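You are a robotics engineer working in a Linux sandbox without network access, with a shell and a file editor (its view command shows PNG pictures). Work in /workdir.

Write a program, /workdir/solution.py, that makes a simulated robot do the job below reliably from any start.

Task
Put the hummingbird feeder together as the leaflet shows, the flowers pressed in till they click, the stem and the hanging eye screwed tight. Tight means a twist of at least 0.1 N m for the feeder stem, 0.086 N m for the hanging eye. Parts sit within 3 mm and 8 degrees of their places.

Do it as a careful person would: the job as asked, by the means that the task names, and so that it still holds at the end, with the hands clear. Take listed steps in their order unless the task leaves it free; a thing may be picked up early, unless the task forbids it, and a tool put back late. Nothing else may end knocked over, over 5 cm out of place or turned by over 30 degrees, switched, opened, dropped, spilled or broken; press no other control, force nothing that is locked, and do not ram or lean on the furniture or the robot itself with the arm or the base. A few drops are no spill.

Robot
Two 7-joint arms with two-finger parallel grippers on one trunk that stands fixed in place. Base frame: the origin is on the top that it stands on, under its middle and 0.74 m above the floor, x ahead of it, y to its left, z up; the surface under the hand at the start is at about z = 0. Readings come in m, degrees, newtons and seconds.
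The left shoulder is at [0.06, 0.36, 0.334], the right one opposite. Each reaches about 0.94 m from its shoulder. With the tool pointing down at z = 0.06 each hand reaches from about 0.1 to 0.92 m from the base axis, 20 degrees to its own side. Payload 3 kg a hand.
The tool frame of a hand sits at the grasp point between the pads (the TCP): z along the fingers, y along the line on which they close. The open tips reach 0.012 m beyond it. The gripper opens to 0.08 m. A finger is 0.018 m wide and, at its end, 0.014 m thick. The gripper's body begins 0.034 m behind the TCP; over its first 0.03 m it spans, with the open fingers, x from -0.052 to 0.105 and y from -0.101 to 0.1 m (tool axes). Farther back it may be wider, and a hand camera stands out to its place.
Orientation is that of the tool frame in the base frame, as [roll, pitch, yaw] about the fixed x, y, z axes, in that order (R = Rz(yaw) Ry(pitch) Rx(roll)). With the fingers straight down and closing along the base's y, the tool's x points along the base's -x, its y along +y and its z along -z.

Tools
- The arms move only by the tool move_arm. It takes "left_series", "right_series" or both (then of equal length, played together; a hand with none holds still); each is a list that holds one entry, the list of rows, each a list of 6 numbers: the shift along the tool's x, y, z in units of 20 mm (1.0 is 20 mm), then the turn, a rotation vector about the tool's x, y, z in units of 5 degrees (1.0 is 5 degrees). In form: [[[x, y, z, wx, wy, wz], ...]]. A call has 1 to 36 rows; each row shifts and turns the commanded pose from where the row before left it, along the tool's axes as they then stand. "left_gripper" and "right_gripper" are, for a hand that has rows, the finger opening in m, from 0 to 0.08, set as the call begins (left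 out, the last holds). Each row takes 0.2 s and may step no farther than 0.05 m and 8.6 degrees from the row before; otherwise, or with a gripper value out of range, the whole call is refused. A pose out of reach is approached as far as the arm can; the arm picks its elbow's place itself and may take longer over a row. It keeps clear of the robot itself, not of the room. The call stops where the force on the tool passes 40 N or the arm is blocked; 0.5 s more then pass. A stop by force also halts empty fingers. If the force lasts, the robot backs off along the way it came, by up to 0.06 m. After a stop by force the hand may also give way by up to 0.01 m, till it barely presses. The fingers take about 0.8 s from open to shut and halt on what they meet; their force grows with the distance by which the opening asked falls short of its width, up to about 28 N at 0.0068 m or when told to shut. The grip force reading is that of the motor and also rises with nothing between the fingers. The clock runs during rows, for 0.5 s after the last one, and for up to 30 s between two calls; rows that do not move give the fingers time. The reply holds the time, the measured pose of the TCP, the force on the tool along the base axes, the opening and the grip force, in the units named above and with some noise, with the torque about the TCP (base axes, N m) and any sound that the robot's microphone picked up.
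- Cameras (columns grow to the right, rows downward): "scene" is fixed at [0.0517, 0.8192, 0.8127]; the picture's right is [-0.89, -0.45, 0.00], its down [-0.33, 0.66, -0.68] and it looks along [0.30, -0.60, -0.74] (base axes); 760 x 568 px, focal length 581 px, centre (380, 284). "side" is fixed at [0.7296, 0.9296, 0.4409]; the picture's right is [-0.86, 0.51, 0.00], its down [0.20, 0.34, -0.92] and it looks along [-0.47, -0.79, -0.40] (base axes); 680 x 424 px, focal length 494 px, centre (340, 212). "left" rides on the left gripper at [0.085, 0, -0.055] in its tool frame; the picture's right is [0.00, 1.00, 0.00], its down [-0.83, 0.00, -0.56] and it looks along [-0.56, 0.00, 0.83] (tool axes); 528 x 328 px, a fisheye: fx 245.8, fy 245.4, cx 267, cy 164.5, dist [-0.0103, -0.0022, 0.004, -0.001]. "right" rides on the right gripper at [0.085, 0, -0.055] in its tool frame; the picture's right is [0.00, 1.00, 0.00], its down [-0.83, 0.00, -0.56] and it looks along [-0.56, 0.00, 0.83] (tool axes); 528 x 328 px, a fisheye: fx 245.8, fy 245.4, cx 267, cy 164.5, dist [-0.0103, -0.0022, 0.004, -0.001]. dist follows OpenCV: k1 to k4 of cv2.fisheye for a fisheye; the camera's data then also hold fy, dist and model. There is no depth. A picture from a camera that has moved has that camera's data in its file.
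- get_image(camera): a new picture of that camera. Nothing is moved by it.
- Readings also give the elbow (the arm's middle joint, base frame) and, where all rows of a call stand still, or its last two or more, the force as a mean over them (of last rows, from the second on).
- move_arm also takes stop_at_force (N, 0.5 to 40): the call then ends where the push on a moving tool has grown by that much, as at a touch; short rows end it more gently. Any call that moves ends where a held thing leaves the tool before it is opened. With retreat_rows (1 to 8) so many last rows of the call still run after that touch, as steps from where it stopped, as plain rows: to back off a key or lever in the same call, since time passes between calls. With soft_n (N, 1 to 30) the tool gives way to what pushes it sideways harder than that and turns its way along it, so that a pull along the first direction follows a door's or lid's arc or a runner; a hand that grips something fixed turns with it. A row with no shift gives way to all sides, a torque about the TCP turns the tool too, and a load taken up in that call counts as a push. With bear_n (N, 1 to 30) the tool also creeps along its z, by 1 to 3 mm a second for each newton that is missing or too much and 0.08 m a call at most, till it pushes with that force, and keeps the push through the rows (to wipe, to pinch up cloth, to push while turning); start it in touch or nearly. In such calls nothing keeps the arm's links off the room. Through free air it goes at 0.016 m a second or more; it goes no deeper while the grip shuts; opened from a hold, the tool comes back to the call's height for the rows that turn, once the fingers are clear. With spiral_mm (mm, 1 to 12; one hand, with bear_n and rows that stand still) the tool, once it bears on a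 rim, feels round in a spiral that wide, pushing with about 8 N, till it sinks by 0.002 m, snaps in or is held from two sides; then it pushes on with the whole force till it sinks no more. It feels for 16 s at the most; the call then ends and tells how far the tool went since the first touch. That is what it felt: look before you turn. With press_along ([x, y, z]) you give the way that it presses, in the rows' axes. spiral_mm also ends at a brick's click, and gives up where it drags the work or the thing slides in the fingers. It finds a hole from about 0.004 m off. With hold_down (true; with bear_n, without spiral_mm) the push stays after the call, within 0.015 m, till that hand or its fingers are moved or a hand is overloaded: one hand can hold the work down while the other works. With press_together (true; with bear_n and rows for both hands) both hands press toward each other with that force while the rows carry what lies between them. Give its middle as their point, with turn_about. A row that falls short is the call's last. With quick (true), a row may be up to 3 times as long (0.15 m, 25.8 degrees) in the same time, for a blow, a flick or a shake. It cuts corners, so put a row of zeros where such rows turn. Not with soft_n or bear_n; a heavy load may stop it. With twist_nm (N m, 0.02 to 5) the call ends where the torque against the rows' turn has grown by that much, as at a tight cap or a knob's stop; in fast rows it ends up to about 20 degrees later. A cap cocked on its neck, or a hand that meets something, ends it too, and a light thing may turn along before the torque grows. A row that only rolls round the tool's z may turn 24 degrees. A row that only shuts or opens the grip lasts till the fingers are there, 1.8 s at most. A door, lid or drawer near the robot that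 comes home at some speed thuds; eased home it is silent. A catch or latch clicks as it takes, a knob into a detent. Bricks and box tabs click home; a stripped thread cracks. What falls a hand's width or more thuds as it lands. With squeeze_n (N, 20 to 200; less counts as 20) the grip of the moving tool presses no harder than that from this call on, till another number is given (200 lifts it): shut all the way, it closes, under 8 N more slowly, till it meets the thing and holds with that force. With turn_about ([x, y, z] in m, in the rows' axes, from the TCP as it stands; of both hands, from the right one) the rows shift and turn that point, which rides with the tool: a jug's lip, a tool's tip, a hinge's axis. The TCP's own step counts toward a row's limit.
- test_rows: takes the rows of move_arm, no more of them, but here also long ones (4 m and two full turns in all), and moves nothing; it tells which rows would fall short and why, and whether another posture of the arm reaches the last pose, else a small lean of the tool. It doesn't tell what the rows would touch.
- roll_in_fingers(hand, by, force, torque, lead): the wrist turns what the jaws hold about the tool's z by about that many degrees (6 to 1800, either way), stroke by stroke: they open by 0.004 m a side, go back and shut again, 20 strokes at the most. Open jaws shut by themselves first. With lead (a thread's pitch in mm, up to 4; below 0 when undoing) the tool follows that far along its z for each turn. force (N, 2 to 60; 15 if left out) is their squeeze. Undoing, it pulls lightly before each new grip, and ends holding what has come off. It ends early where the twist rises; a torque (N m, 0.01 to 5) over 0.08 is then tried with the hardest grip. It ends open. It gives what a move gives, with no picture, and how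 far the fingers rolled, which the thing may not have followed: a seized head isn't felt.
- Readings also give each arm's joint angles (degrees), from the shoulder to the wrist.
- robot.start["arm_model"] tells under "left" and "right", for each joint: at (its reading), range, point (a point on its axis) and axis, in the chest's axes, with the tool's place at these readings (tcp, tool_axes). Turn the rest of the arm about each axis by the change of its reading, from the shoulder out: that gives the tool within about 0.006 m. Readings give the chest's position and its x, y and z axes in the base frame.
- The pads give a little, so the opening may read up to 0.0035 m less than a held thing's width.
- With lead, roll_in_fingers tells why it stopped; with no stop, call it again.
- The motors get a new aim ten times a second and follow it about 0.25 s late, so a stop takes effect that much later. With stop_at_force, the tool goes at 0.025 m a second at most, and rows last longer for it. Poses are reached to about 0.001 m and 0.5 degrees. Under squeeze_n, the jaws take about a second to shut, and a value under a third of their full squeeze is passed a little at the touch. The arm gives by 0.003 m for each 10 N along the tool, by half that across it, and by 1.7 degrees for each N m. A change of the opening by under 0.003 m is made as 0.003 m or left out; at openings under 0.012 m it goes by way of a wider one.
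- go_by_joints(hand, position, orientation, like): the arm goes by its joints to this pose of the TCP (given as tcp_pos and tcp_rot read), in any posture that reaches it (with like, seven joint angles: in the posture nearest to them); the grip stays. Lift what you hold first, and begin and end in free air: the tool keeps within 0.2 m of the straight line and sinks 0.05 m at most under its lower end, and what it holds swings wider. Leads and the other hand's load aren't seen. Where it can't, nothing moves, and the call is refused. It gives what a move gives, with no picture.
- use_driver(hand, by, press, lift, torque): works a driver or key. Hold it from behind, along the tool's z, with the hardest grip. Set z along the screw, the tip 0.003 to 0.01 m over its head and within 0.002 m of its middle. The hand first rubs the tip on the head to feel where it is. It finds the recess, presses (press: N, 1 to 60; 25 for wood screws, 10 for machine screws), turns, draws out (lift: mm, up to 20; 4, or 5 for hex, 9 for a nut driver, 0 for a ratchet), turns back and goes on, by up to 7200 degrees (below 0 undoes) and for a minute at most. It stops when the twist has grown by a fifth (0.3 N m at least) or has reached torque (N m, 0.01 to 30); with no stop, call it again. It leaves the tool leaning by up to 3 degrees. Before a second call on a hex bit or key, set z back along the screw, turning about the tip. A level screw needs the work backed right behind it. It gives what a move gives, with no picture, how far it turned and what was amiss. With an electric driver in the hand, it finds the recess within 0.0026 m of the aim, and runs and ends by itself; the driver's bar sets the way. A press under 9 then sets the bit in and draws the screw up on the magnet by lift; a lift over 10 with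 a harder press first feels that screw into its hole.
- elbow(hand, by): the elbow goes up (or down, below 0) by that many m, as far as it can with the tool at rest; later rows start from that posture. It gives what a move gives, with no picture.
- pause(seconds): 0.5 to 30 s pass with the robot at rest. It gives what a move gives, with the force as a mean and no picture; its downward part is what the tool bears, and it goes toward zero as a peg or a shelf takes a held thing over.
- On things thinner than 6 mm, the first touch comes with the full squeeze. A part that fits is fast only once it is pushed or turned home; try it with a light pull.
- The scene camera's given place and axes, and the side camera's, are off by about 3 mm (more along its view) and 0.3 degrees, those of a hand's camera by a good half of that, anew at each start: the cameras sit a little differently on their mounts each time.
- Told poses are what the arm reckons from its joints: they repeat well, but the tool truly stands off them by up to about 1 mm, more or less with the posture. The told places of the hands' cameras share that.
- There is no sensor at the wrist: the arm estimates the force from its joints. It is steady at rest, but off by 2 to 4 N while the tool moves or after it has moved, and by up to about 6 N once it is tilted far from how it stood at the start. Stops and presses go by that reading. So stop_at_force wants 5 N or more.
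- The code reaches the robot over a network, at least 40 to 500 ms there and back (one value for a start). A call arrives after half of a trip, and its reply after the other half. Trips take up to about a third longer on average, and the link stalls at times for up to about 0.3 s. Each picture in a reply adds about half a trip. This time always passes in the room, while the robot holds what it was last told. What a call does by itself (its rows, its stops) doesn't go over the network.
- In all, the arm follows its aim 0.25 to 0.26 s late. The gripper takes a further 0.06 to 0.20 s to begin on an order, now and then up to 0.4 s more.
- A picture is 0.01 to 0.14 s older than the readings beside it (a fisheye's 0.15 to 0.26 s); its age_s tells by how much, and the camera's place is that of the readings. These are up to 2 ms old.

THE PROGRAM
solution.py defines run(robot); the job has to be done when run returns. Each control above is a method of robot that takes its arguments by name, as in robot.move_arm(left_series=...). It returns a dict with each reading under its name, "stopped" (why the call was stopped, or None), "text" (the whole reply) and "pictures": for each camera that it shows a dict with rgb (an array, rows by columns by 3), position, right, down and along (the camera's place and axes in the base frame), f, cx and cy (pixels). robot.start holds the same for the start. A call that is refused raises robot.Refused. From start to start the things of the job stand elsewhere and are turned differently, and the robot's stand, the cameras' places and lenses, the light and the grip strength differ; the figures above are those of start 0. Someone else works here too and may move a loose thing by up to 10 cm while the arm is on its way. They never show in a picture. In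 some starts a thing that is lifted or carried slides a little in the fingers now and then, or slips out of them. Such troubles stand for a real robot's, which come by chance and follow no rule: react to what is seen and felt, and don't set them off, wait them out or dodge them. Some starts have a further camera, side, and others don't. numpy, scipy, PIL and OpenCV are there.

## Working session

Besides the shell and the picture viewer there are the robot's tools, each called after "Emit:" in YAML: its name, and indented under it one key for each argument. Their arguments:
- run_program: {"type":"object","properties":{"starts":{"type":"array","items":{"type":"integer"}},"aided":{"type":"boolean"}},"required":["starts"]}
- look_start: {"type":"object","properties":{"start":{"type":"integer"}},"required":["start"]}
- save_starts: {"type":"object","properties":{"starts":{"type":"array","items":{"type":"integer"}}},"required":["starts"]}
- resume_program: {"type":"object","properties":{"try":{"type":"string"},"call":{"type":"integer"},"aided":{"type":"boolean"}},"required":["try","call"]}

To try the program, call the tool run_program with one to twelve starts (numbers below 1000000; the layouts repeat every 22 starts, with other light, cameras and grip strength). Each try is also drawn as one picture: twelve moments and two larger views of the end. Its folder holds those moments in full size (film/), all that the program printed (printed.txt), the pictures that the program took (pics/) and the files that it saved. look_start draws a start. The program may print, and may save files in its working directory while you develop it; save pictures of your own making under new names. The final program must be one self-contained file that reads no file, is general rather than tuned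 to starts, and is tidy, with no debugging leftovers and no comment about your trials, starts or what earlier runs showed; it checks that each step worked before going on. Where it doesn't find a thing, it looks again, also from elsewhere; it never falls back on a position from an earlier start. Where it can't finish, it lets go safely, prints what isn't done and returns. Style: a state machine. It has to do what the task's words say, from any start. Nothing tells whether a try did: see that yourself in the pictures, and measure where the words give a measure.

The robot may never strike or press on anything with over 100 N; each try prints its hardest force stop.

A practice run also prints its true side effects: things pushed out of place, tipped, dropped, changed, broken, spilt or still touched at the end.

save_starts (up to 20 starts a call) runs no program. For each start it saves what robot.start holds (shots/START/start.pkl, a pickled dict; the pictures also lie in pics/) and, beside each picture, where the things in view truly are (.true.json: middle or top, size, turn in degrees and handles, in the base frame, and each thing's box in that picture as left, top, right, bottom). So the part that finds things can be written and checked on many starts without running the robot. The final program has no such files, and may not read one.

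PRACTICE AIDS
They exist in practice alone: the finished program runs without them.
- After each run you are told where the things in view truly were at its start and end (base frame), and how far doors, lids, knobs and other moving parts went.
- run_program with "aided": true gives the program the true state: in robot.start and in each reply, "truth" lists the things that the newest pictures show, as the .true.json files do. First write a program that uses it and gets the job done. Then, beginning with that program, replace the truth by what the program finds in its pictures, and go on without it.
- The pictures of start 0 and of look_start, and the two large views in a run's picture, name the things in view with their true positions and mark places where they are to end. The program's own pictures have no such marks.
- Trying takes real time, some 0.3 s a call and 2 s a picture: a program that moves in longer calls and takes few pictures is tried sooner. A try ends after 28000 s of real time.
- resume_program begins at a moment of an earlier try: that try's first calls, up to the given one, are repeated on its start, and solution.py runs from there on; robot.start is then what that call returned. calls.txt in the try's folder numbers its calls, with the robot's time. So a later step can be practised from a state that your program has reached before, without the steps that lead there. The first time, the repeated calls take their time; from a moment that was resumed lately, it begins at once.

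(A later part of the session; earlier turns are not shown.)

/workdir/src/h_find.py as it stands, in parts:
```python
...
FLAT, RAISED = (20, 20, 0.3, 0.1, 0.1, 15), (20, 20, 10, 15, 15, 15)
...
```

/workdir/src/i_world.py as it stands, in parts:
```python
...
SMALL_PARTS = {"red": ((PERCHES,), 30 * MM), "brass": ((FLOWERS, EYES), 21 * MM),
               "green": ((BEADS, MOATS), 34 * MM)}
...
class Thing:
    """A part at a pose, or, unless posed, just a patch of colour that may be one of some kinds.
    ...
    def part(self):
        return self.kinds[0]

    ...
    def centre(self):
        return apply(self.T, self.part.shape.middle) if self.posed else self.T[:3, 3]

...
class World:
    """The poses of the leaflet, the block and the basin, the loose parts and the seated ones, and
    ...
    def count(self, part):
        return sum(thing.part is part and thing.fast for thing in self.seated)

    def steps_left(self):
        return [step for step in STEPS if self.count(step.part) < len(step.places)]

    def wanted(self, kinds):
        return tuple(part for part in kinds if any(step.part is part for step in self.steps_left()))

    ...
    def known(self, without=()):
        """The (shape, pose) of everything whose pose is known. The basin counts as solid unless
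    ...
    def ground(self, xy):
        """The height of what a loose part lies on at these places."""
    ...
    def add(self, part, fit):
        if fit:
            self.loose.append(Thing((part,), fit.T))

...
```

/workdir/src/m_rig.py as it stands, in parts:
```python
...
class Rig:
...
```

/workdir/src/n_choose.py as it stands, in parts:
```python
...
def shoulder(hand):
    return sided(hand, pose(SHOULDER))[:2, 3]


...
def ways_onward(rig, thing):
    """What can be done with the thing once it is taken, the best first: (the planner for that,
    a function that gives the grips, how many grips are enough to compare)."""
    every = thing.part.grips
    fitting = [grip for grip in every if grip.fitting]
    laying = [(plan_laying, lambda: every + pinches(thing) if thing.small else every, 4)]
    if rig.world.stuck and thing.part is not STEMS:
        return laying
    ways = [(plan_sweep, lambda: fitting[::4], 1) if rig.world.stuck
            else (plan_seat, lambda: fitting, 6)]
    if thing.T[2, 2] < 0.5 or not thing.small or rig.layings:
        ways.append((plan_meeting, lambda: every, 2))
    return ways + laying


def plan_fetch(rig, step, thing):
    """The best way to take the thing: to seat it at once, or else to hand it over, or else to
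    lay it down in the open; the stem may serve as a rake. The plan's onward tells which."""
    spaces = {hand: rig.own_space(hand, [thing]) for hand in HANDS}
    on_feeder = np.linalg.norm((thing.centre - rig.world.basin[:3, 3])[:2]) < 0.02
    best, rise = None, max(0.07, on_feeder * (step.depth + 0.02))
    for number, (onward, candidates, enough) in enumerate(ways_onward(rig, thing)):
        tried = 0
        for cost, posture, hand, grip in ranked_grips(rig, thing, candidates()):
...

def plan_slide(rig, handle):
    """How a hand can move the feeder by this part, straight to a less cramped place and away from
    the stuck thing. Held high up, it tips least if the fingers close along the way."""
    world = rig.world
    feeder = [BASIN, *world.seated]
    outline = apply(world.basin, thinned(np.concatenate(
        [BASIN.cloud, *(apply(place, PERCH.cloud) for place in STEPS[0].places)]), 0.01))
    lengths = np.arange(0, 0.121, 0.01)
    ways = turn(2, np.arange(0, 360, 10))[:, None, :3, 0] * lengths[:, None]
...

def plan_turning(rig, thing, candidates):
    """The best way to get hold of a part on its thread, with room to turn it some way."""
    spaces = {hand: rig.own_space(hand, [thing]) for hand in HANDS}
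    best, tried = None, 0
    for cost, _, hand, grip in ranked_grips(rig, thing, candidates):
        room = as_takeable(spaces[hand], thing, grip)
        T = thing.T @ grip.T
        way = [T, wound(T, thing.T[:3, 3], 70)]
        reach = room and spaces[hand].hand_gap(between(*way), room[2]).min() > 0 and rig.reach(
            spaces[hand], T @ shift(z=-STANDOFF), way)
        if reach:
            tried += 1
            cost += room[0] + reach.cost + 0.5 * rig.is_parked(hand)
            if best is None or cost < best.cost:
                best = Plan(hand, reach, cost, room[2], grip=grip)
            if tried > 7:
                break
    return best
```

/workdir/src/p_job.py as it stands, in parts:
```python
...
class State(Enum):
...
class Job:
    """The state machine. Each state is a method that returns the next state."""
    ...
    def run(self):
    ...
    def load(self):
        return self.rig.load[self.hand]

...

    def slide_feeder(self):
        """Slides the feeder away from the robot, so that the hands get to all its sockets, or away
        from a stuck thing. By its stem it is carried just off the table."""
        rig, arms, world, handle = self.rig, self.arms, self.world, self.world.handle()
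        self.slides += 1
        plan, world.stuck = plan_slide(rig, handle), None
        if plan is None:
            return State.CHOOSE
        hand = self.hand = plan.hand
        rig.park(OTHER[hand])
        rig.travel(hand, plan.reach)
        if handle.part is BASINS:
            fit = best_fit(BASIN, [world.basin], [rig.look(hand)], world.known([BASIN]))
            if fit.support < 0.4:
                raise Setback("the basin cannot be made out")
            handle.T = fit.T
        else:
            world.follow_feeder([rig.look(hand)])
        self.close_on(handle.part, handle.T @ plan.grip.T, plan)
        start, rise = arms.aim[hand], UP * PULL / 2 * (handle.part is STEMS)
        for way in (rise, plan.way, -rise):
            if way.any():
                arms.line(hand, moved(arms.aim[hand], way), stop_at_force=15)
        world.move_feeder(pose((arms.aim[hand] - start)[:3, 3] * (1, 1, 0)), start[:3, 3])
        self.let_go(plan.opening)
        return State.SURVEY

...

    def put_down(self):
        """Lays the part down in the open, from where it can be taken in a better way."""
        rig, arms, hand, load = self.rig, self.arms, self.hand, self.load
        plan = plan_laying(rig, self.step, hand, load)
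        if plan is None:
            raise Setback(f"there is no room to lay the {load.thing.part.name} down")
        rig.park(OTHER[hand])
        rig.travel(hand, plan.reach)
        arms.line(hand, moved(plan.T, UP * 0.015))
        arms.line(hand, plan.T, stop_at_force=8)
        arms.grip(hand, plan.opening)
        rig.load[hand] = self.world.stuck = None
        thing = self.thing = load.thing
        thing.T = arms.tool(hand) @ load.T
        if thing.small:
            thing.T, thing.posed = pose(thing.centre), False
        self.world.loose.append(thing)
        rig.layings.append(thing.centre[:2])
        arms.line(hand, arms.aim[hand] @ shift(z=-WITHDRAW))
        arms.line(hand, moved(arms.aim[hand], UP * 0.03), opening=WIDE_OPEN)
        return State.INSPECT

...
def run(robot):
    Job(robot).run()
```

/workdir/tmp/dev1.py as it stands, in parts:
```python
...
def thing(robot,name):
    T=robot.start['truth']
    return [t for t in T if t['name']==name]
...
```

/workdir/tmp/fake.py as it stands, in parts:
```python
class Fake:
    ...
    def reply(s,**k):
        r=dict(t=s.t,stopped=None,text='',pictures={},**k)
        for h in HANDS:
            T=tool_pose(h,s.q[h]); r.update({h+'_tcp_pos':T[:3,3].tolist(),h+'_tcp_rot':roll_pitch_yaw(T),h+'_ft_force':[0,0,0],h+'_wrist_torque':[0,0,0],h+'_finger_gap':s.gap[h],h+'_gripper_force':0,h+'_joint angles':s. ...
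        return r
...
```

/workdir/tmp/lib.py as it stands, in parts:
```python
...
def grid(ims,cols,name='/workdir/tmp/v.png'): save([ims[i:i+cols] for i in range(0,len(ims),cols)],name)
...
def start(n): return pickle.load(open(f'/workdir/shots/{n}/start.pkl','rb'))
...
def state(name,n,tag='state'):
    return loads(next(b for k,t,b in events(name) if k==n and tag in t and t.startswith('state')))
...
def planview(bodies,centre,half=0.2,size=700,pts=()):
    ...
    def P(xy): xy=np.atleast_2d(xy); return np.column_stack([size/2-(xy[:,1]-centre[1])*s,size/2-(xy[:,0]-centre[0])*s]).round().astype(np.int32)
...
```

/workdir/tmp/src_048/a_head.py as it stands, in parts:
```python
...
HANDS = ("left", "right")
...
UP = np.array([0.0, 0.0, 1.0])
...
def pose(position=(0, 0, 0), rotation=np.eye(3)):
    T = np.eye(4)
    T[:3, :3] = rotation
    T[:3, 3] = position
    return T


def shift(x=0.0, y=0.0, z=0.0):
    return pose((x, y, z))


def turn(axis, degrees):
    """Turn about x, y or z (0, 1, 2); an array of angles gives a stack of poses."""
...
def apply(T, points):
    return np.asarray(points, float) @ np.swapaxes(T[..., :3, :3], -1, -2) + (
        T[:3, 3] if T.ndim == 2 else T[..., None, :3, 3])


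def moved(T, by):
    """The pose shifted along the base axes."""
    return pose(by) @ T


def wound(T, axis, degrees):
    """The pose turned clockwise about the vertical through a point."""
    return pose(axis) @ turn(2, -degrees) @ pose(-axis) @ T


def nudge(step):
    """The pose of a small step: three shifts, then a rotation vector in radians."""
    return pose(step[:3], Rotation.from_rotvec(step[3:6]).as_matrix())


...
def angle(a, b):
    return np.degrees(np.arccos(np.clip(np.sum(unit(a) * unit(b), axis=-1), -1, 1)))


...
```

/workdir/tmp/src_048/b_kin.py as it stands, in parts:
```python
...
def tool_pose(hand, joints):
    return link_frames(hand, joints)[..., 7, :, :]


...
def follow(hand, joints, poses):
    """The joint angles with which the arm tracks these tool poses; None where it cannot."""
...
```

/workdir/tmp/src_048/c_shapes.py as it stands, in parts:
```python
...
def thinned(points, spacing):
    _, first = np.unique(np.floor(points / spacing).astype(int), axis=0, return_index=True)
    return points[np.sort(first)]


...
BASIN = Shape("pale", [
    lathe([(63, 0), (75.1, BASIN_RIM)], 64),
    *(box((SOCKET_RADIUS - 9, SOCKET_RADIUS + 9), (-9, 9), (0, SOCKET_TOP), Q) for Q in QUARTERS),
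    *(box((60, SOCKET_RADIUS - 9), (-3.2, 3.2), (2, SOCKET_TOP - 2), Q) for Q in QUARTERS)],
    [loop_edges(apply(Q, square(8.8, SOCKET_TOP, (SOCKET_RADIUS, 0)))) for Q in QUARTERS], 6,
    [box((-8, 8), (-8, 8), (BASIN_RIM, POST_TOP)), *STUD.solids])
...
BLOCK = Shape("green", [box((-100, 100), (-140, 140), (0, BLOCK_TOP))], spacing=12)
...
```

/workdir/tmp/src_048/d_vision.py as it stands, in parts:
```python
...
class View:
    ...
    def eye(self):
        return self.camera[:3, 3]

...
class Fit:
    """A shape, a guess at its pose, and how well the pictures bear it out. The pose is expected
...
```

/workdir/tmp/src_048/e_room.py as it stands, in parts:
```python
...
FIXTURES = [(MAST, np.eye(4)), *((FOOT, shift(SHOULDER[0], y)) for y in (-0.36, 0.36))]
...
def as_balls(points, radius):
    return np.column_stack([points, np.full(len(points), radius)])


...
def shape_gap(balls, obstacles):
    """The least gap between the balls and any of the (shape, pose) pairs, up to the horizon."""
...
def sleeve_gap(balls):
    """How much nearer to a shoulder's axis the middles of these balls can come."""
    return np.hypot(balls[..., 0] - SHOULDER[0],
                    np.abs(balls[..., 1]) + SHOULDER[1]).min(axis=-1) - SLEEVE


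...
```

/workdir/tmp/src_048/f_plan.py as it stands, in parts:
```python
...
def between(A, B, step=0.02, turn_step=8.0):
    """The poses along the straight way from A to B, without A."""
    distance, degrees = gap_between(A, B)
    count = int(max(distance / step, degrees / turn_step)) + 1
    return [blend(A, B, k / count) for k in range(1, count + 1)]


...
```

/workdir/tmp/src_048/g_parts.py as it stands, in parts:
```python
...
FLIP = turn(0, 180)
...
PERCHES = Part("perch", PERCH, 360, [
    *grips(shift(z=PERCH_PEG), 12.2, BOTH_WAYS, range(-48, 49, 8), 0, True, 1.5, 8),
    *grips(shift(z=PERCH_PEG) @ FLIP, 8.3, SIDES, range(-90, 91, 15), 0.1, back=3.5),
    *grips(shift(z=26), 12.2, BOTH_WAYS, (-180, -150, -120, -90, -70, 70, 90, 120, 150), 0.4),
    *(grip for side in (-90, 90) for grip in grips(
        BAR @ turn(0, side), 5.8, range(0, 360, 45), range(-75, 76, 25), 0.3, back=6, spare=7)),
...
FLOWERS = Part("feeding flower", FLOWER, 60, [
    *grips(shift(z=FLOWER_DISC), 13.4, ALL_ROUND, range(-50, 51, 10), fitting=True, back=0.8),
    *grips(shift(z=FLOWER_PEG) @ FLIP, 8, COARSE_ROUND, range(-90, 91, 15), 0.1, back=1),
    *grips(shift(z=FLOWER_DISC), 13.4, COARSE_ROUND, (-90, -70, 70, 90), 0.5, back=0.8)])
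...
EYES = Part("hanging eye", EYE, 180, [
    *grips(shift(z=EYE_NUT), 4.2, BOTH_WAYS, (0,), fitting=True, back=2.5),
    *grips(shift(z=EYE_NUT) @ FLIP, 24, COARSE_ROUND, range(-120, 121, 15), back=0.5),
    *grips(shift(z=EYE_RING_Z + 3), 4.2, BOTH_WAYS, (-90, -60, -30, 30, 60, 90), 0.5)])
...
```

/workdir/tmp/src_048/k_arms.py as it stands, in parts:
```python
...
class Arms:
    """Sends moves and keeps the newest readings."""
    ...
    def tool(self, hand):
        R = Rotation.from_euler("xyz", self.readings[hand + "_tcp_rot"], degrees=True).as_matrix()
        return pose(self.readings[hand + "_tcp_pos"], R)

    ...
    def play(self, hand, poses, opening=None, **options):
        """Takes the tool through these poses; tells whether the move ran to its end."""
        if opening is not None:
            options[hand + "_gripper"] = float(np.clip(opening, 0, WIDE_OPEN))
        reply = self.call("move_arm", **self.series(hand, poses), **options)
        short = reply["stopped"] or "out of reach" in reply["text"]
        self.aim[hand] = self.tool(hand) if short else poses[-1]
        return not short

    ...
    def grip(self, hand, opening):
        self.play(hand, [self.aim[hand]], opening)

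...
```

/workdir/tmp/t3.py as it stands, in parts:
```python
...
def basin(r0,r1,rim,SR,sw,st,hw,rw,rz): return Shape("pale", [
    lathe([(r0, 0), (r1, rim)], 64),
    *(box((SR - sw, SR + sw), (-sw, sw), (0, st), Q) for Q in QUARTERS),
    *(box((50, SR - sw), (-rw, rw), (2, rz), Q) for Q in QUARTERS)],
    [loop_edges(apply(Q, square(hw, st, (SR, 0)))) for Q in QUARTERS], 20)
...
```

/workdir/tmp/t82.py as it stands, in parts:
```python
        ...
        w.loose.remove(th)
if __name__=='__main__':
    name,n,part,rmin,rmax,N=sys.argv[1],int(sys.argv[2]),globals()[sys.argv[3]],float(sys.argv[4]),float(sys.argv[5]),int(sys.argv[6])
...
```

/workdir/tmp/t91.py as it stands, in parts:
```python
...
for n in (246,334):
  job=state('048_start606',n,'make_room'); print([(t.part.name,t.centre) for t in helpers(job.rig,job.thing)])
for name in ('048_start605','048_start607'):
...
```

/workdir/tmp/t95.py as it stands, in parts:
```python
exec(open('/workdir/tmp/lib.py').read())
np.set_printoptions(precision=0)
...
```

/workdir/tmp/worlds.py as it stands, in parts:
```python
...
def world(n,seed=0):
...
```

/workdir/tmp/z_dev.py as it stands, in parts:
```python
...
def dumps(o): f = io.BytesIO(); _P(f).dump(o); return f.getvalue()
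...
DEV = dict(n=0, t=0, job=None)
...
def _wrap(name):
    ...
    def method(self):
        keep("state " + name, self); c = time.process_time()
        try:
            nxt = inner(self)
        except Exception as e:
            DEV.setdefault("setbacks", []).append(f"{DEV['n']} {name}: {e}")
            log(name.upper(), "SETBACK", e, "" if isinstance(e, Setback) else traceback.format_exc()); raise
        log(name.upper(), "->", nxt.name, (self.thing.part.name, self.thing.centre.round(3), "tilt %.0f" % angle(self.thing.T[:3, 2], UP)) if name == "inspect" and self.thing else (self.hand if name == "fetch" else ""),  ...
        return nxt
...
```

View /workdir/tmp/v.png

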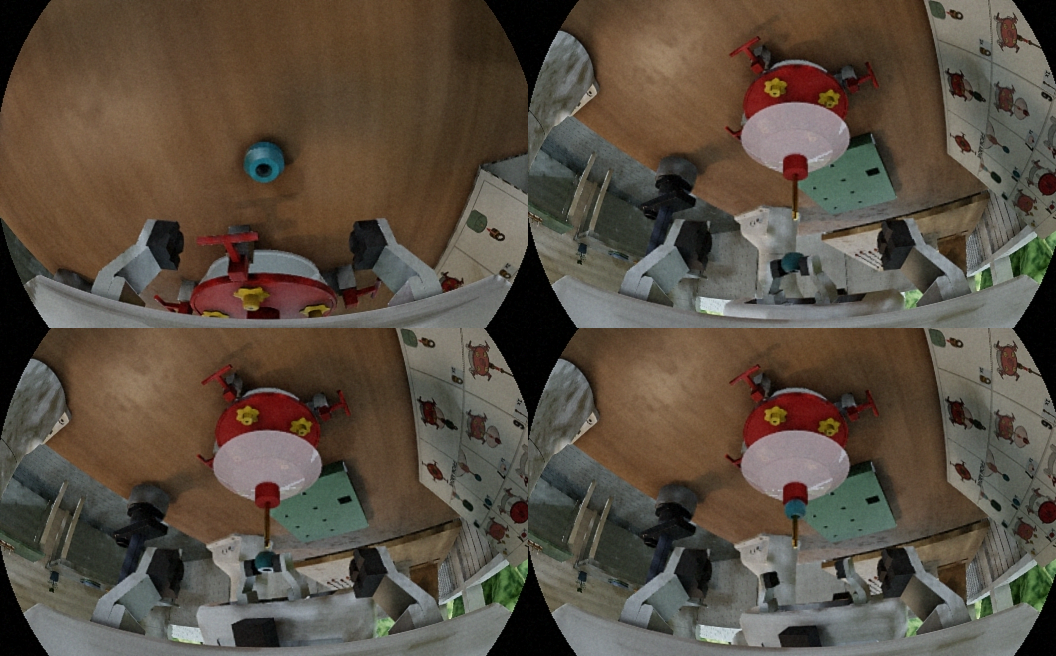

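```bash
cd /workdir; cp -r src tmp/src_050; cat src/[a-y]_*.py > tmp/final_after_050.py; cat tmp/worlds.py tmp/fake.py; cat src/g_parts.py | sed -n 1,160p
```

```text
KIND=dict(perch=PERCHES,flower=FLOWERS,eye=EYES,cover=COVERS,guard=GUARDS,bead=BEADS,moat=MOATS,stem=STEMS)
BB=dict(perch=(13.4,0,17.9),flower=(0,0,12),eye=(0,0,19.3),cover=(0,0,11),guard=(0,0,24),bead=(0,0,9),moat=(0,0,15),stem=(0,0,75))
def truths(n):
    T={}
    for m in (n,n+22):
        for f in glob.glob(f'/workdir/shots/{m}/pics/*.true.json'):
            for t in json.load(open(f))['things']:
                if not any(u['name']==t['name'] and np.linalg.norm(np.subtract(u['centre'],t['centre']))<0.01 for u in T.values()): T[len(T)]=t
    return list(T.values())
def world(n,seed=0):
    w=World(); rs=np.random.default_rng(seed); ts=truths(n); by={t['name'].split()[-1]:t for t in ts}
    flat=lambda t:pose([*t['centre'][:2],0])@turn(2,t['yaw'])
    w.basin=flat(by['basin']); w.block=flat(by['stem'])@shift(0.037,-0.073)@turn(2,90)
    if 'leaflet' in by: w.leaflet=flat(by['leaflet'])@turn(2,90)@shift(-0.0965)
    else: w.leaflet=pose([0.67-0.0965+(0.09 if n==14 else 0),by['stem']['centre'][1]+0.23,0])
    ys=[t['centre'][1] for t in ts if t['name'].split()[-1] in KIND]; mid=(min(ys)+max(ys))/2; w.ends=(min(mid-0.64,-0.46),max(mid+0.64,0.45))
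    for t in ts:
        k=t['name'].split()[-1]; a=t['tilt']
        if k not in KIND: continue
        R=np.eye(4)
        if k=='perch': R=turn(1,36) if a==36 else turn(1,-25)@turn(0,90) if a==90 else turn(1,23)@turn(0,180) if a==157 else turn(1,-a)
        if k=='eye': R=turn(0,90)
        c=np.array(t['centre'])
        if k=='flower' and a>4:
            R=turn(2,rs.uniform(0,360))@turn(1,a)
            if a<90:
                u=(inv(w.block)@[*c,1])[:2]; d=np.abs(u)-(0.1,0.14); v=np.zeros(3); v[np.argmax(d)]=-np.sign(u[np.argmax(d)]); R=turn(2,heading(w.block[:3,:3]@v)-t['yaw'])@turn(1,a)
        T=pose(c)@turn(2,t['yaw'])@R@pose(-np.array(BB[k])*MM)
        w.loose.append(Thing((KIND[k],),w.rested(KIND[k],T)))
    return w
def job_for(n,seed=0):
    j=faked(state('010_start4',25,'choose')); j.world=j.rig.world=world(n,seed); j.rig.shunned={h:[] for h in HANDS}; j.rig.failed_grips=[]; j.rig.layings=[]; j.arms.clicks=0
    for h in HANDS: j.arms.robot.q[h]=j.rig.parking[h].joints.copy()
    j.arms.pause(); j.arms.aim={h:j.arms.tool(h) for h in HANDS}
    return j
COL=dict(red=(220,40,40),yellow=(240,220,40),brass=(190,140,40),teal=(40,180,200),green=(40,140,70),pale=(215,215,215),dark=(70,70,70))
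def topview(bodies,c,half=0.16,size=300,text='',side=None):
    im=np.full((size,size,3),120,np.uint8)
    items=sorted(((apply(T,s.corners),shape.cue) for shape,T in bodies for s in shape.bodies),key=lambda p:p[0][:,2].max())
    for p,cue in items:
        uv=np.c_[-(p[:,1]-c[1]),-(p[:,0]-c[0])]*size/(2*half)+size/2
        h=cv2.convexHull((uv*16).astype(np.int32)); cv2.fillConvexPoly(im,h,COL[cue],cv2.LINE_AA,4); cv2.polylines(im,[h],True,(0,0,0),1,cv2.LINE_AA,4)
    cv2.putText(im,text,(2,12),0,0.45,(0,0,255),1); return im
class Fake:
    """kinematics-only stand-in for the robot"""
    class Refused(Exception): pass
    def __init__(s,readings):
        s.q={h:np.array(readings[h+'_joint angles'],float) for h in HANDS}; s.gap={h:readings[h+'_finger_gap'] for h in HANDS}; s.t=0; s.pic=start(0)['pictures']; s.width={h:0 for h in HANDS}
    def reply(s,**k):
        r=dict(t=s.t,stopped=None,text='',pictures={},**k)
        for h in HANDS:
            T=tool_pose(h,s.q[h]); r.update({h+'_tcp_pos':T[:3,3].tolist(),h+'_tcp_rot':roll_pitch_yaw(T),h+'_ft_force':[0,0,0],h+'_wrist_torque':[0,0,0],h+'_finger_gap':s.gap[h],h+'_gripper_force':0,h+'_joint angles':s.q[h].tolist()})
        return r
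    def pause(s,seconds): s.t+=seconds; return s.reply()
    def get_image(s,camera): return dict(pictures=s.pic)
    def go_by_joints(s,hand,position,orientation,like): s.t+=0.8+np.abs(s.q[hand]-like).max()/40; s.q[hand]=np.array(like); return s.reply()
    def move_arm(s,**k):
        for h in HANDS:
            if h+'_series' in k:
                T=tool_pose(h,s.q[h]); P=[]; rows=k[h+'_series'][0]; assert len(rows)<=36
                for r in rows:
                    r=np.array(r); T=T@nudge(np.r_[r[:3]*0.02,np.radians(r[3:]*5)]); P.append(T)
                tr=follow(h,s.q[h],P); s.t+=0.5+0.2*len(rows)
                if tr is None: print('FAKE: cannot follow',h,s.q[h].round())
                else: s.q[h]=tr[-1]
                if h+'_gripper' in k: s.gap[h]=max(k[h+'_gripper'],s.width[h])
        return s.reply()
def faked(job):
    job.arms.robot=Fake(job.arms.readings); Arms.call=_call; return job


# --------------------------------------------------------------------------------------------
# The parts of the kit and the ways to hold them
# --------------------------------------------------------------------------------------------

class Grip:
    """The tool's pose in the frame of the part, the width between the pads, and a rating. With a
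    fitting grip the part can be seated; it still holds if the tool stays back by spare."""

    def __init__(self, T, width, cost, fitting, spare):
        self.T, self.width, self.cost, self.fitting, self.spare = T, width, cost, fitting, spare

    def backed(self, by):
        return Grip(self.T @ shift(z=-by), self.width, self.cost + 80 * by, self.fitting, 0.0)


def grips(at, width, spins, leans, cost=0.0, fitting=False, back=None, spare=4, skew=np.eye(4)):
    """Grips that come down the z axis of the frame at (mm) and close along its y, spun about
    that z and leaning about that y. With back, the finger tips stay that far above its origin."""
    found = []
    for spin, lean in product(spins, leans):
        T = turn(1, lean) @ DOWN @ shift(z=-3 * MM * abs(np.sin(np.radians(lean))))
        if back is not None:
            T[2, 3] = (back + max(-12 * T[2, 2], -4) + 9 * abs(T[2, 0])) * MM
        T = pose(at[:3, 3] * MM, at[:3, :3]) @ turn(2, spin) @ T @ skew
        found.append(Grip(T, width * MM, cost + 0.25 * (min(abs(lean), 60) / 45) ** 2, fitting,
                          spare * MM))
    return found


def orientations(period, step, most_tilt):
    """Turns that cover all the ways in which a part with this symmetry about z can lie."""
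    count = int(41253 / step ** 2)
    tilts = np.degrees(np.arccos(np.linspace(1, -1, count)))
    leanings = (turn(2, np.arange(count) * 137.508) @ turn(1, tilts)
                @ turn(2, np.arange(count) * -137.508))[tilts <= most_tilt]
    rolls = turn(2, np.arange(0, max(period, 1), step))
    return (leanings[:, None] @ rolls).reshape(-1, 4, 4)


class Part:
    """A kind of part. Its outline is the same after a turn of period degrees about its z (0: any
    turn); twists are the turns that only its holes tell apart."""

    def __init__(self, name, shape, period, holds, step=15, most_tilt=180, twists=(), slide=0.0):
        self.name, self.shape, self.period, self.grips = name, shape, period, holds
        self.turns = orientations(period, step, most_tilt)[:, :3, :3].astype(np.float32)
        self.twists = twists
        self.slide = slide * MM
        self.cell = max(np.linalg.norm(s.corners - shape.middle, axis=1).max()
                        for s in shape.solids) / 14
        self.dots = (thinned(np.concatenate([s.surface(self.cell) for s in shape.solids]),
                             0.8 * self.cell) - shape.middle).astype(np.float32)


ALL_ROUND, BOTH_WAYS, SIDES = range(0, 360, 15), (0, 180), (0, 90, 180, 270)
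COARSE_ROUND = range(0, 360, 30)
FLIP = turn(0, 180)
BAR = shift(PERCH_BAR_X, 0, PERCH_BAR_Z)

BASINS = Part("feeder basin", BASIN, 90, grips(
    shift(z=BASIN_RIM), 16, SIDES, range(-30, 31, 15), fitting=True, back=4), 30, 0)

PERCHES = Part("perch", PERCH, 360, [
    *grips(shift(z=PERCH_PEG), 12.2, BOTH_WAYS, range(-48, 49, 8), 0, True, 1.5, 8),
    *grips(shift(z=PERCH_PEG) @ FLIP, 8.3, SIDES, range(-90, 91, 15), 0.1, back=3.5),
    *grips(shift(z=26), 12.2, BOTH_WAYS, (-180, -150, -120, -90, -70, 70, 90, 120, 150), 0.4),
    *(grip for side in (-90, 90) for grip in grips(
        BAR @ turn(0, side), 5.8, range(0, 360, 45), range(-75, 76, 25), 0.3, back=6, spare=7)),
    *grips(BAR, 44, BOTH_WAYS, range(-180, 180, 20), 1.2, spare=9)])

FLOWERS = Part("feeding flower", FLOWER, 60, [
    *grips(shift(z=FLOWER_DISC), 13.4, ALL_ROUND, range(-50, 51, 10), fitting=True, back=0.8),
    *grips(shift(z=FLOWER_PEG) @ FLIP, 8, COARSE_ROUND, range(-90, 91, 15), 0.1, back=1),
    *grips(shift(z=FLOWER_DISC), 13.4, COARSE_ROUND, (-90, -70, 70, 90), 0.5, back=0.8)])

COVERS = Part("feeder cover", COVER, 0, grips(
    shift(z=COVER_PLATE), 34, ALL_ROUND, range(-40, 41, 10), fitting=True, back=2), 7, 45,
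    turn(2, np.arange(0, 90, 3)))

STEMS = Part("feeder stem", STEM, 0, [
    *grips(shift(z=STEM_TOP - 24), 5.8, ALL_ROUND, (0,), fitting=True),
    *grips(shift(z=STEM_COLLAR - 30), 11.6, ALL_ROUND, (-120, -105, -90, 90, 105, 120))], 5)

GUARDS = Part("rain guard", GUARD, 0, [
    *grips(shift(z=GUARD_DOME), 29.8, ALL_ROUND, (-48, 48), fitting=True, back=2),
    *grips(shift(z=GUARD_DOME), 29.8, ALL_ROUND, (-24, 0, 24), 1.0, True, 2)],
    most_tilt=45, slide=38)

BEADS = Part("bead", BEAD, 0, [
    *(grip for at in (np.eye(4), shift(z=BEAD_TOP) @ FLIP) for grip in grips(
        at, 24.8, COARSE_ROUND, (-20, 0, 20), fitting=at[2, 2] > 0, back=2)),
    *grips(shift(z=BEAD_TOP / 2), 24.8, COARSE_ROUND, (-90, -60, 60, 90), 0.3),
    *grips(shift(z=BEAD_TOP / 2) @ turn(0, 90), 18, (0,), COARSE_ROUND, 0.3)],
    twists=orientations(0, 12, 90), slide=20)

MOATS = Part("ant moat", MOAT, 0, [
    *grips(np.eye(4), 51.6, ALL_ROUND, range(-30, 31, 15), fitting=True, back=6),
    *grips(shift(z=MOAT_RIM) @ FLIP, 51.2, COARSE_ROUND, (-30, 0, 30), 0.1, back=10),
    *grips(shift(z=14), 51.4, COARSE_ROUND, (-120, -90, -60, 60, 90, 120), 0.2)], slide=5)

EYES = Part("hanging eye", EYE, 180, [
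    *grips(shift(z=EYE_NUT), 4.2, BOTH_WAYS, (0,), fitting=True, back=2.5),
    *grips(shift(z=EYE_NUT) @ FLIP, 24, COARSE_ROUND, range(-120, 121, 15), back=0.5),
    *grips(shift(z=EYE_RING_Z + 3), 4.2, BOTH_WAYS, (-90, -60, -30, 30, 60, 90), 0.5)])


class Thread:
    """How many turns a part takes, the grips to run it down with, and those to tighten it with.
    The pads slip at about the squeeze times half the width that they hold, and that has to be
    well over the twist that counts as tight: 0.3 N m at the stem's collar and at the eye's nut."""

    def __init__(self, turns, running, firm):
        self.degrees, self.running, self.firm = 360.0 * turns, running, firm


PITCH = 0.9 * MM
LIGHT_SQUEEZE, THREAD_SQUEEZE, FULL_SQUEEZE = 20, 28, 200
EYE_NUT_GRIPS = grips(shift(z=EYE_NUT - 1.5), 24, COARSE_ROUND, (0,), spare=0)
EYE_THREAD = Thread(6, EYE_NUT_GRIPS, EYE_NUT_GRIPS)
STEM_THREAD = Thread(4, grips(shift(z=STEM_TOP - 22), 5.8, COARSE_ROUND, (0,), spare=0),
                     grips(shift(z=STEM_COLLAR - 1.6), 21.4, ALL_ROUND, (50, 60), spare=0))


class Step:
    """A step of the leaflet: the part goes to each of the places, given in the frame of the base.
    It may be spun by these turns. Depth above its seat it first could touch, and entered above
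    it, it can no longer fall off (all in mm)."""

    def __init__(self, part, base, places, spins, depth, entered, thread=None):
        self.part, self.base, self.spins, self.thread = part, base, spins, thread
        self.places = [pose(T[:3, 3] * MM, T[:3, :3]) for T in places]
        self.depth, self.entered = depth * MM, entered * MM


ANY_SPIN = list(turn(2, np.arange(0, 360, 20)))
FLOWER_SINKS = 8.0
GUARD_SEAT = 46.0
BEAD_SEAT = GUARD_SEAT + GUARD_TOP
MOAT_SEAT = BEAD_SEAT + BEAD_TOP
EYE_SEAT = 142.7

STEPS = [
    Step(PERCHES, BASIN, PERCH_SEATS, [np.eye(4)], PERCH_PEG, 13),
    Step(COVERS, BASIN, [shift(z=BASIN_RIM)], QUARTERS, STUD_TOP - BASIN_RIM, 17),
    Step(FLOWERS, COVER, [Q @ shift(PORT_RADIUS, 0, COVER_PLATE - FLOWER_SINKS) for Q in QUARTERS],
         ANY_SPIN, FLOWER_SINKS + 1, 5.5),
    Step(STEMS, COVER, [shift(z=POST_TOP - BASIN_RIM)], ANY_SPIN, STUD_TOP - POST_TOP, 6,
         STEM_THREAD),
    Step(GUARDS, STEM, [shift(z=GUARD_SEAT)], ANY_SPIN, STEM_TOP - GUARD_SEAT, 67),
    Step(BEADS, STEM, [shift(z=BEAD_SEAT)], ANY_SPIN, STEM_TOP - BEAD_SEAT, 48),
    Step(MOATS, STEM, [shift(z=MOAT_SEAT)], ANY_SPIN, STEM_TOP - MOAT_SEAT, 31),
    Step(EYES, MOAT, [shift(z=EYE_SEAT - MOAT_SEAT)], ANY_SPIN, STEM_TOP - EYE_SEAT, 6.9,
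         EYE_THREAD)]
```

```bash
cd /workdir; export OMP_NUM_THREADS=1 OPENBLAS_NUM_THREADS=1; cat > tmp/t96.py <<'E'
exec(open('/workdir/tmp/lib.py').read()); exec(open('/workdir/tmp/worlds.py').read())
ims=[]
for n in range(22):
    w=world(n); 
    im=planview(FIXTURES+w.known(),(0.33,0),half=0.8,size=380)[80:300]; cv2.putText(im,str(n),(2,14),0,0.5,(0,0,0),1); ims.append(im)
    D={}
    for t in w.loose: D.setdefault(t.part.name.split()[-1],[]).append(int(1000*min(np.linalg.norm(t.centre[:2]-shoulder(h)) for h in HANDS)))
    print(n,{k:min(v) for k,v in D.items() if min(v)<210}, 'mast',min(int(1000*np.linalg.norm(t.centre[:2])) for t in w.loose), [(t.part.name[-5:],int(angle(t.T[:3,2],UP))) for t in w.loose if t.part not in (PERCHES,) and angle(t.T[:3,2],UP)>4 and t.part is not EYES])
grid(ims,4)
E
python tmp/t96.py
```

```text
0 {'cover': 160, 'flower': 117} mast 254 [('lower', 180)]
1 {'flower': 145} mast 170 []
2 {'flower': 185} mast 202 []
3 {'perch': 209, 'flower': 200} mast 197 [('lower', 48)]
4 {'cover': 169} mast 209 []
5 {'perch': 178, 'flower': 203, 'eye': 171} mast 221 []
6 {'perch': 155, 'flower': 205} mast 181 [('lower', 123)]
7 {'perch': 156, 'flower': 206} mast 159 []
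8 {'cover': 177, 'moat': 196} mast 137 [('lower', 52)]
9 {'perch': 209, 'flower': 166} mast 201 [('lower', 34)]
10 {'perch': 170, 'moat': 188, 'flower': 134} mast 198 []
11 {} mast 185 [('lower', 123)]
12 {'perch': 117} mast 213 [('lower', 52)]
13 {'flower': 142} mast 371 [('lower', 123)]
14 {'perch': 190, 'eye': 136} mast 192 [('lower', 123)]
15 {'flower': 181} mast 187 []
16 {'cover': 166, 'perch': 156} mast 215 [('lower', 123)]
17 {'flower': 172} mast 205 []
18 {'flower': 167} mast 226 []
19 {'perch': 148, 'flower': 168} mast 137 [('lower', 123)]
20 {'perch': 155} mast 176 []
21 {'cover': 193, 'perch': 183, 'flower': 201} mast 167 [('lower', 123)]
```

View /workdir/tmp/v.png

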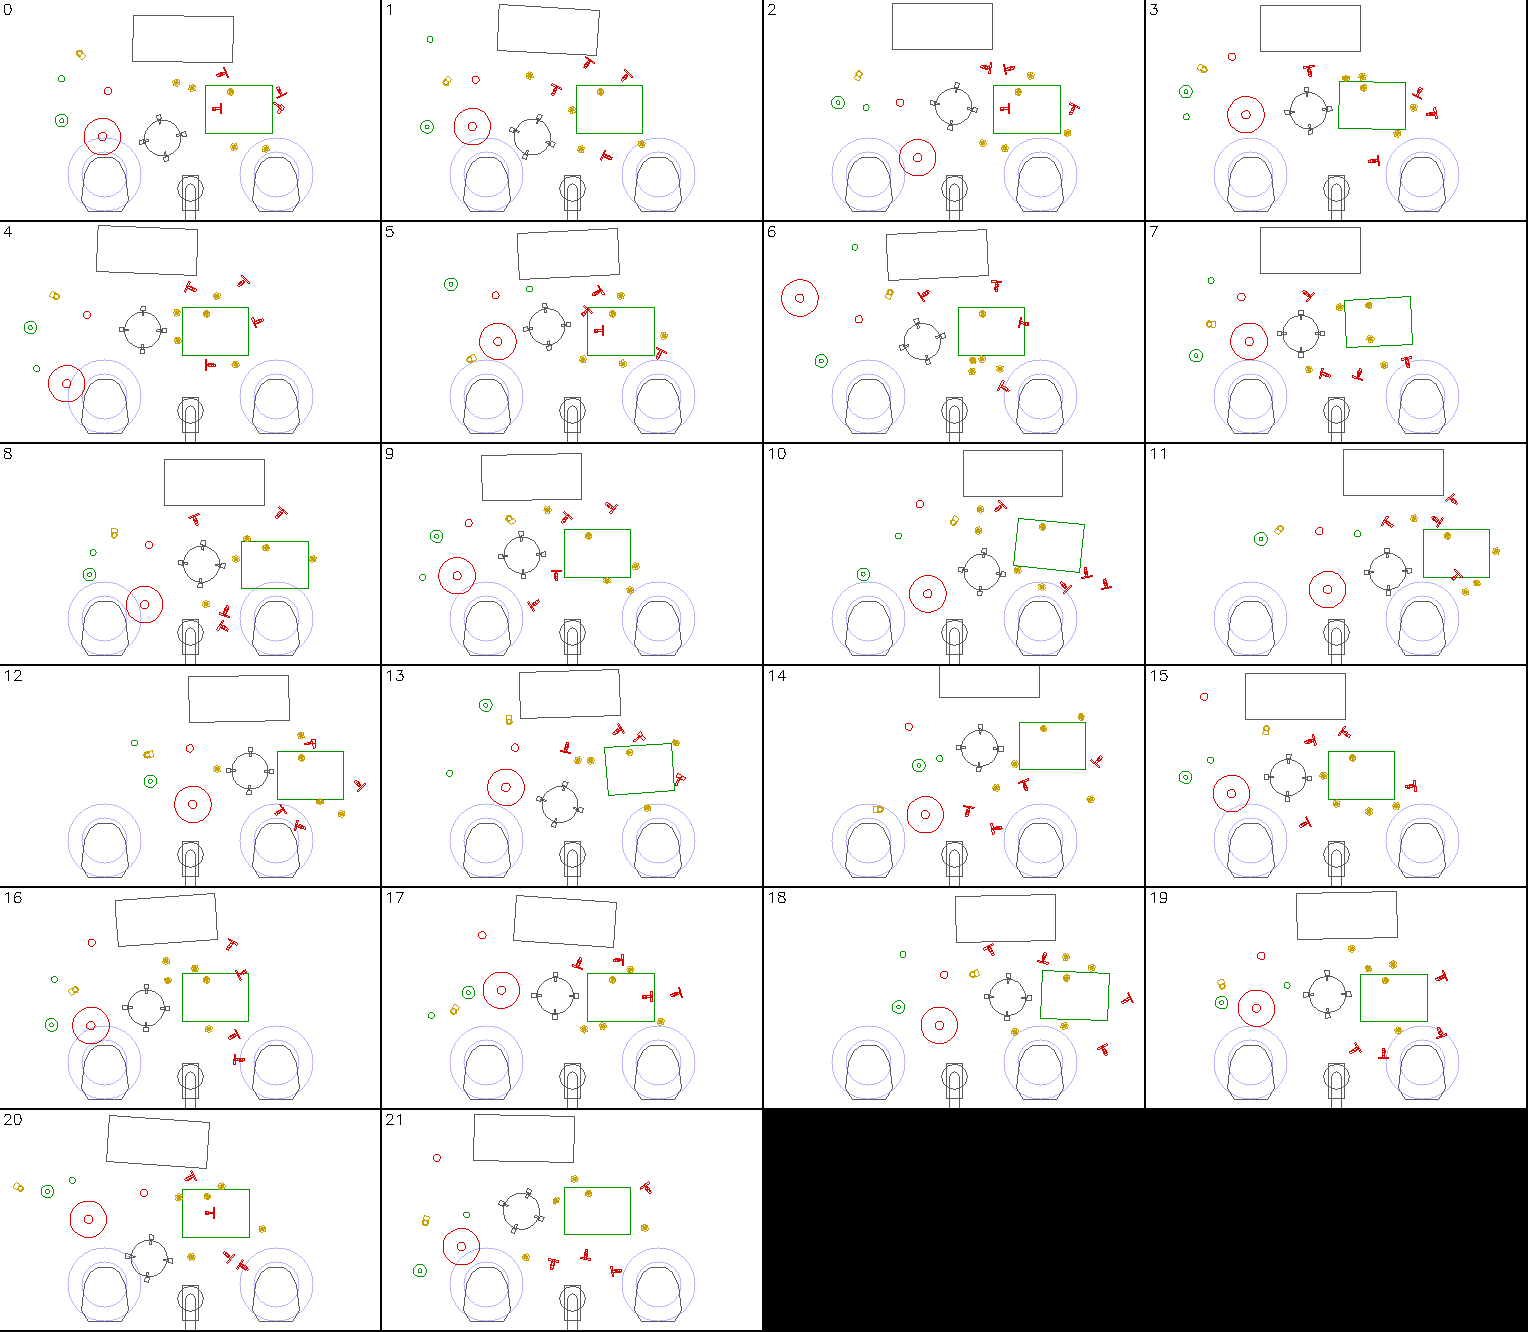

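```bash
cd /workdir; export OMP_NUM_THREADS=1 OPENBLAS_NUM_THREADS=1; grep -n "class Fit" -A32 src/d_vision.py | head -60; cat > tmp/dry.py <<'E'
"""dry.py FIRST LAST [v] : the real state machine on made-up layouts, kinematic robot, no vision"""
exec(open('/workdir/tmp/lib.py').read()); exec(open('/workdir/tmp/worlds.py').read())
import copy,types
Arms.call=_call; Arms.play=_play; Job.stroke=_stroke
BASE={n:world(n) for n in range(22)}; TS={}
def dsh(p): return min(np.linalg.norm(p[:2]-shoulder(h)) for h in HANDS)
def clear_of(w,t): return shape_gap(as_balls(apply(t.T,thinned(t.part.shape.cloud,0.004)),0),FIXTURES+w.known([t]))
def layout(seed):
    rs=np.random.default_rng(seed)
    while True:
        n=rs.integers(22); b=BASE[n]; w=World(); D=shift(rs.uniform(-0.03,0.03),rs.uniform(-0.2,0.2))
        w.basin,w.block,w.leaflet=D@b.basin,D@b.block,D@b.leaflet; w.ends=tuple(np.add(b.ends,D[1,3]))
        w.basin=w.basin@turn(2,rs.uniform(-20,20))
        w.loose=[Thing(t.kinds,D@t.T) for t in b.loose]
        if not -0.53<w.block[1,3]<-0.08 or w.ends[0]>-0.46 or w.ends[1]<0.45: continue
        if dsh(w.basin[:,3])<0.21 or np.linalg.norm(w.basin[:2,3])<0.21: continue
        if shape_gap(as_balls([(*shoulder(h),0.01) for h in HANDS],0.13),[(BLOCK,w.block)])<0: continue
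        if shape_gap(as_balls(apply(w.basin,thinned(BASIN.cloud,0.005)),0),[(BLOCK,w.block)])<0.004: continue
        ok=True
        for t in w.loose:
            def fine(): return dsh(t.centre)>(0.116 if t.small else 0.158) and np.linalg.norm(t.centre[:2])>(0.135 if t.small else 0.2) and t.centre[0]>0.06 and sleeve_gap(apply(t.T,t.part.shape.cloud))>-0.01-0.02*(not t.small) and np.linalg.norm(t.centre[:2]-w.basin[:2,3])>0.12
            free=t.small and clear_of(w,t)>0.004; T0=t.T
            for k in range(30 if free else 0):
                t.T=moved(wound(T0,t.centre*0+apply(T0,t.part.shape.middle),rs.uniform(0,360)),(*rs.normal(0,0.035,2),0))
                if fine() and clear_of(w,t)>0.004: break
            else:
                t.T=T0; ok&=bool(fine())
        if ok: return w,n,D[1,3]
class Eye:
    def __init__(s,T): s.eye=T[:3,3]
class Dry(Fake):
    def test_rows(s,**k):
        h=next(h for h in HANDS if h+'_series' in k); P=s.poses(h,k)
        for i in range(len(P)):
            if follow(h,s.q[h],P[:i+1]) is None: return dict(s.reply(),text=f'fall short: row {i+1}')
        return s.reply()
    def poses(s,h,k):
        T=G.job.arms.aim[h]; P=[]; assert len(k[h+'_series'][0])<=36
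        for r in k[h+'_series'][0]:
            r=np.array(r); T=T@nudge(np.r_[r[:3]*0.02,np.radians(r[3:]*5)]); P.append(T)
        return P
    def move_arm(s,**k):
        h=next(h for h in HANDS if h+'_series' in k); P=s.poses(h,k); text=''
        for T in P:
            tr=follow(h,s.q[h],between(tool_pose(h,s.q[h]),T,0.015,8))
            if tr is None: text='out of reach'; G.notes.append('short@'+G.job.state.name); break
            s.q[h]=tr[-1]
        if h+'_gripper' in k: s.gap[h]=k[h+'_gripper'] or s.width[h]
        return dict(s.reply(heard='snap' if G.job.state is State.INSERT else ''),text=text)
G=types.SimpleNamespace()
def refine(fits,views,*a,**k):
    for f in fits: f.supports=np.full(len(views),0.3 if G.job.state is State.START_THREAD else 0.9); f.counts=np.full(len(views),100)
    return fits[0]
Rig.look=lambda s,h:Eye(s.arms.tool(h)@s.arms.mount[h])
def best_fit(shape,guesses,views,*a,**k): return refine([Fit(shape,guesses[0],FLAT)],views)
def rest(part,T,rs):
    """a way the part may come to lie"""
    c=apply(T,part.shape.middle); tilt=angle(T[:3,2],UP)
    if part is PERCHES: R=[turn(1,36),turn(1,36),turn(1,36),turn(1,-25)@turn(0,90),turn(1,23)@turn(0,180)][rs.integers(5)]
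    elif part is FLOWERS: R=np.eye(4) if tilt<20 else FLIP if tilt>160 else turn(1,[52,123,180,0][rs.integers(4)])
    elif part is EYES: R=np.eye(4) if tilt<15 else turn(0,90)
    else: R=np.eye(4) if tilt<60 else FLIP
    T=pose(c)@turn(2,rs.uniform(0,360))@R@pose(-part.shape.middle)
    return moved(T,-UP*(apply(T,part.shape.corners)[:,2].min()-float(G.job.world.ground(c[:2]))))
def blur(t):
    if t.small and t.posed:
        t.true,t.real=t.T,t.part; c=t.centre; t.kinds=next(k for k,_ in SMALL_PARTS.values() if t.part in k); t.T,t.posed=pose(c),False
def survey(s,views):
    s.ends=G.ends
    for t in s.loose: blur(t); t.kinds=s.wanted(t.kinds) or t.kinds
def identify(s,t,views):
    if not t.posed: t.kinds,t.T,t.posed=(t.real,),t.true,True
    return True
World.survey=survey; World.identify=identify; World.restock=lambda *a:None; World.lost_perches=lambda *a:[]
World.follow_feeder=lambda *a:5; World.locate_feeder=lambda *a:None; World.chart=lambda *a:None
def width(name):
    inner=globals()[name]
    def f(*a):
        p=inner(*a)
        if p and sys._getframe(1).f_code.co_name!='plan_fetch': G.job.arms.robot.width[p.hand]=p.grip.width
        return p
    globals()[name]=f
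for nm in ('plan_fetch','plan_meeting','plan_turning','plan_slide'): width(nm)
def wrap_state(name):
    inner=getattr(Job,name)
    def m(s):
        stuck=s.world.stuck; was=stuck and (stuck.T if stuck.posed else stuck.true); c0=stuck and stuck.centre.copy(); load=s.hand and s.load
        G.count[name]=G.count.get(name,0)+1
        if G.verbose: G.snaps.append((name,dumps(s)))
        try: nxt=inner(s)
        except Exception as e:
            G.notes.append(f'{name}:{str(e)[:50]}')
            if G.verbose: print(len(G.snaps)-1,name,'SETBACK',e,'' if isinstance(e,Setback) else traceback.format_exc())
            raise
        if name=='rake' and not stuck.posed and np.linalg.norm(stuck.centre-c0)>1e-4:
            stuck.real=stuck.part; T=moved(was,stuck.centre-c0)
            for k in range(20):
                stuck.true=moved(wound(T,stuck.centre,G.rs.normal(0,20)),(*G.rs.normal(0,0.008,2),0))
                if clear_of(s.world,Thing((stuck.real,),stuck.true))>-1 and shape_gap(as_balls(apply(stuck.true,stuck.real.shape.cloud),0),s.world.known([stuck]))>0: break
        if name=='put_down' and load.thing.small:
            t=load.thing; t.real=t.part; R=G.last[:3,:3]@load.T[:3,:3]; t.true=rest(t.part,pose(t.centre,R)@pose(-t.part.shape.middle),G.rs)
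        if G.verbose: print(len(G.snaps)-1,name,'->',nxt.name,s.hand,(s.thing.part.name,s.thing.centre.round(3),int(angle(s.thing.T[:3,2],UP))) if name=='inspect' else '')
        return nxt
    setattr(Job,name,m)
_let=Arms.grip
def _grip(s,h,o): G.last=s.tool(h); return _let(s,h,o)
Arms.grip=_grip
for s in State:
    if hasattr(Job,s.name.lower()): wrap_state(s.name.lower())
START=start(0)
def dry(seed,verbose=False,change=None):
    w,n,dy=layout(seed)
    if change: change(w)
    G.verbose,G.snaps,G.notes,G.count,G.rs,G.ends=verbose,[],[],{},np.random.default_rng(seed),w.ends
    robot=DEV['robot']=Dry(START); robot.start=START
    job=G.job=Job(robot); job.world=job.rig.world=w; w.ends=None; G.w0=[(t.part.name,t.centre.copy()) for t in w.loose]
    c=time.process_time(); out=io.StringIO()
    import contextlib
    with contextlib.redirect_stdout(sys.stdout if verbose else out): job.run()
    notes={}
    for x in G.notes: notes[x]=notes.get(x,0)+1
    left=w.steps_left()
    print(seed,'L%d dy%+.2f'%(n,dy),'OK' if not left else 'FAIL '+left[0].part.name+' '+str([(t.centre[:2]*1000).astype(int).tolist() for t in w.loose if left[0].part in t.kinds]),'cpu %.0f'%(time.process_time()-c),{k:v for k,v in G.count.items() if k in('make_room','rake','slide_feeder','put_down','recover')},notes,flush=True)
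    if verbose: pickle.dump(G.snaps,open(f'/workdir/tmp/dry_{seed}.pkl','wb'))
    return job
if __name__=='__main__' and len(sys.argv)>2:
    for seed in range(int(sys.argv[1]),int(sys.argv[2])+1): dry(seed,len(sys.argv)>3)
E
timeout 500 python tmp/dry.py 0 0 v 2>&1 | tail -30
```

```text
154:class Fit:
155-    """A shape, a guess at its pose, and how well the pictures bear it out. The pose is expected
156-    within sigma of the first guess: mm along, then degrees about, the given axes."""
157-
158-    def __init__(self, shape, T, sigma=(20, 20, 20, 40, 40, 40), axes=np.eye(3), pivot=None):
159-        self.shape, self.T, self.guess = shape, T, T
160-        self.pivot = shape.middle if pivot is None else pivot
161-        self.stiffness = np.kron(np.eye(2), axes.T) / np.concatenate(
162-            [np.multiply(sigma[:3], MM), np.radians(sigma[3:])])[:, None]
163-        self.support, self.supports, self.counts = 0.0, [], []
164-        self.score, self.purities = -np.inf, []
165-
166-    def merit(self):
167-        return self.support * np.sum(self.counts)
168-
169-    def drift(self):
170-        return np.concatenate([apply(self.T, self.pivot) - apply(self.guess, self.pivot),
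171-                               rotvec(self.T[:3, :3] @ self.guess[:3, :3].T)])
172-
173-    def advance(self, step):
174-        pivot = apply(self.T, self.pivot)
175-        self.T = pose(pivot) @ nudge(step) @ pose(-pivot) @ self.T
176-
177-
178-def contour_rows(shape, T, view, blockers, reach):
179-    """Every visible contour point as a row: the point, its outward direction, the offset, weight
180-    and scale of its edge, and whether it belongs to a hole."""
181-    rows = [np.zeros((0, 10))]
182-    for cue, points, outward in shape.contours(apply(inv(T), view.eye)):
183-        points, outward = apply(T, points), outward @ T[:3, :3].T
184-        seen = view.seen(points, blockers)
185-        if seen.any():
186-            points, outward = points[seen], outward[seen]
Traceback (most recent call last):
  File "/workdir/tmp/dry.py", line 127, in <module>
    for seed in range(int(sys.argv[1]),int(sys.argv[2])+1): dry(seed,len(sys.argv)>3)
                                                            ~~~^^^^^^^^^^^^^^^^^^^^^^
  File "/workdir/tmp/dry.py", line 116, in dry
    job=G.job=Job(robot); job.world=job.rig.world=w; w.ends=None; G.w0=[(t.part.name,t.centre.copy()) for t in w.loose]
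              ~~~^^^^^^^
  File "/workdir/src/p_job.py", line 59, in __init__
    self.rig = Rig(robot)
               ~~~^^^^^^^
  File "/workdir/src/m_rig.py", line 46, in __init__
    self.arms, self.world = Arms(robot), World()
                            ~~~~^^^^^^^
  File "/workdir/src/k_arms.py", line 15, in __init__
    self.mount = {hand: calibrate_camera(robot.start["pictures"][hand], self.opening(hand))
                        ~~~~~~~~~~~~~~~~^^^^^^^^^^^^^^^^^^^^^^^^^^^^^^^^^^^^^^^^^^^^^^^^^^^
  File "/workdir/src/d_vision.py", line 268, in calibrate_camera
    refine([fit], [view])
    ~~~~~~^^^^^^^^^^^^^^^
  File "/workdir/tmp/dry.py", line 52, in refine
    for f in fits: f.supports=np.full(len(views),0.3 if G.job.state is State.START_THREAD else 0.9); f.counts=np.full(len(views),100)
                                                        ^^^^^
AttributeError: 'types.SimpleNamespace' object has no attribute 'job'
```

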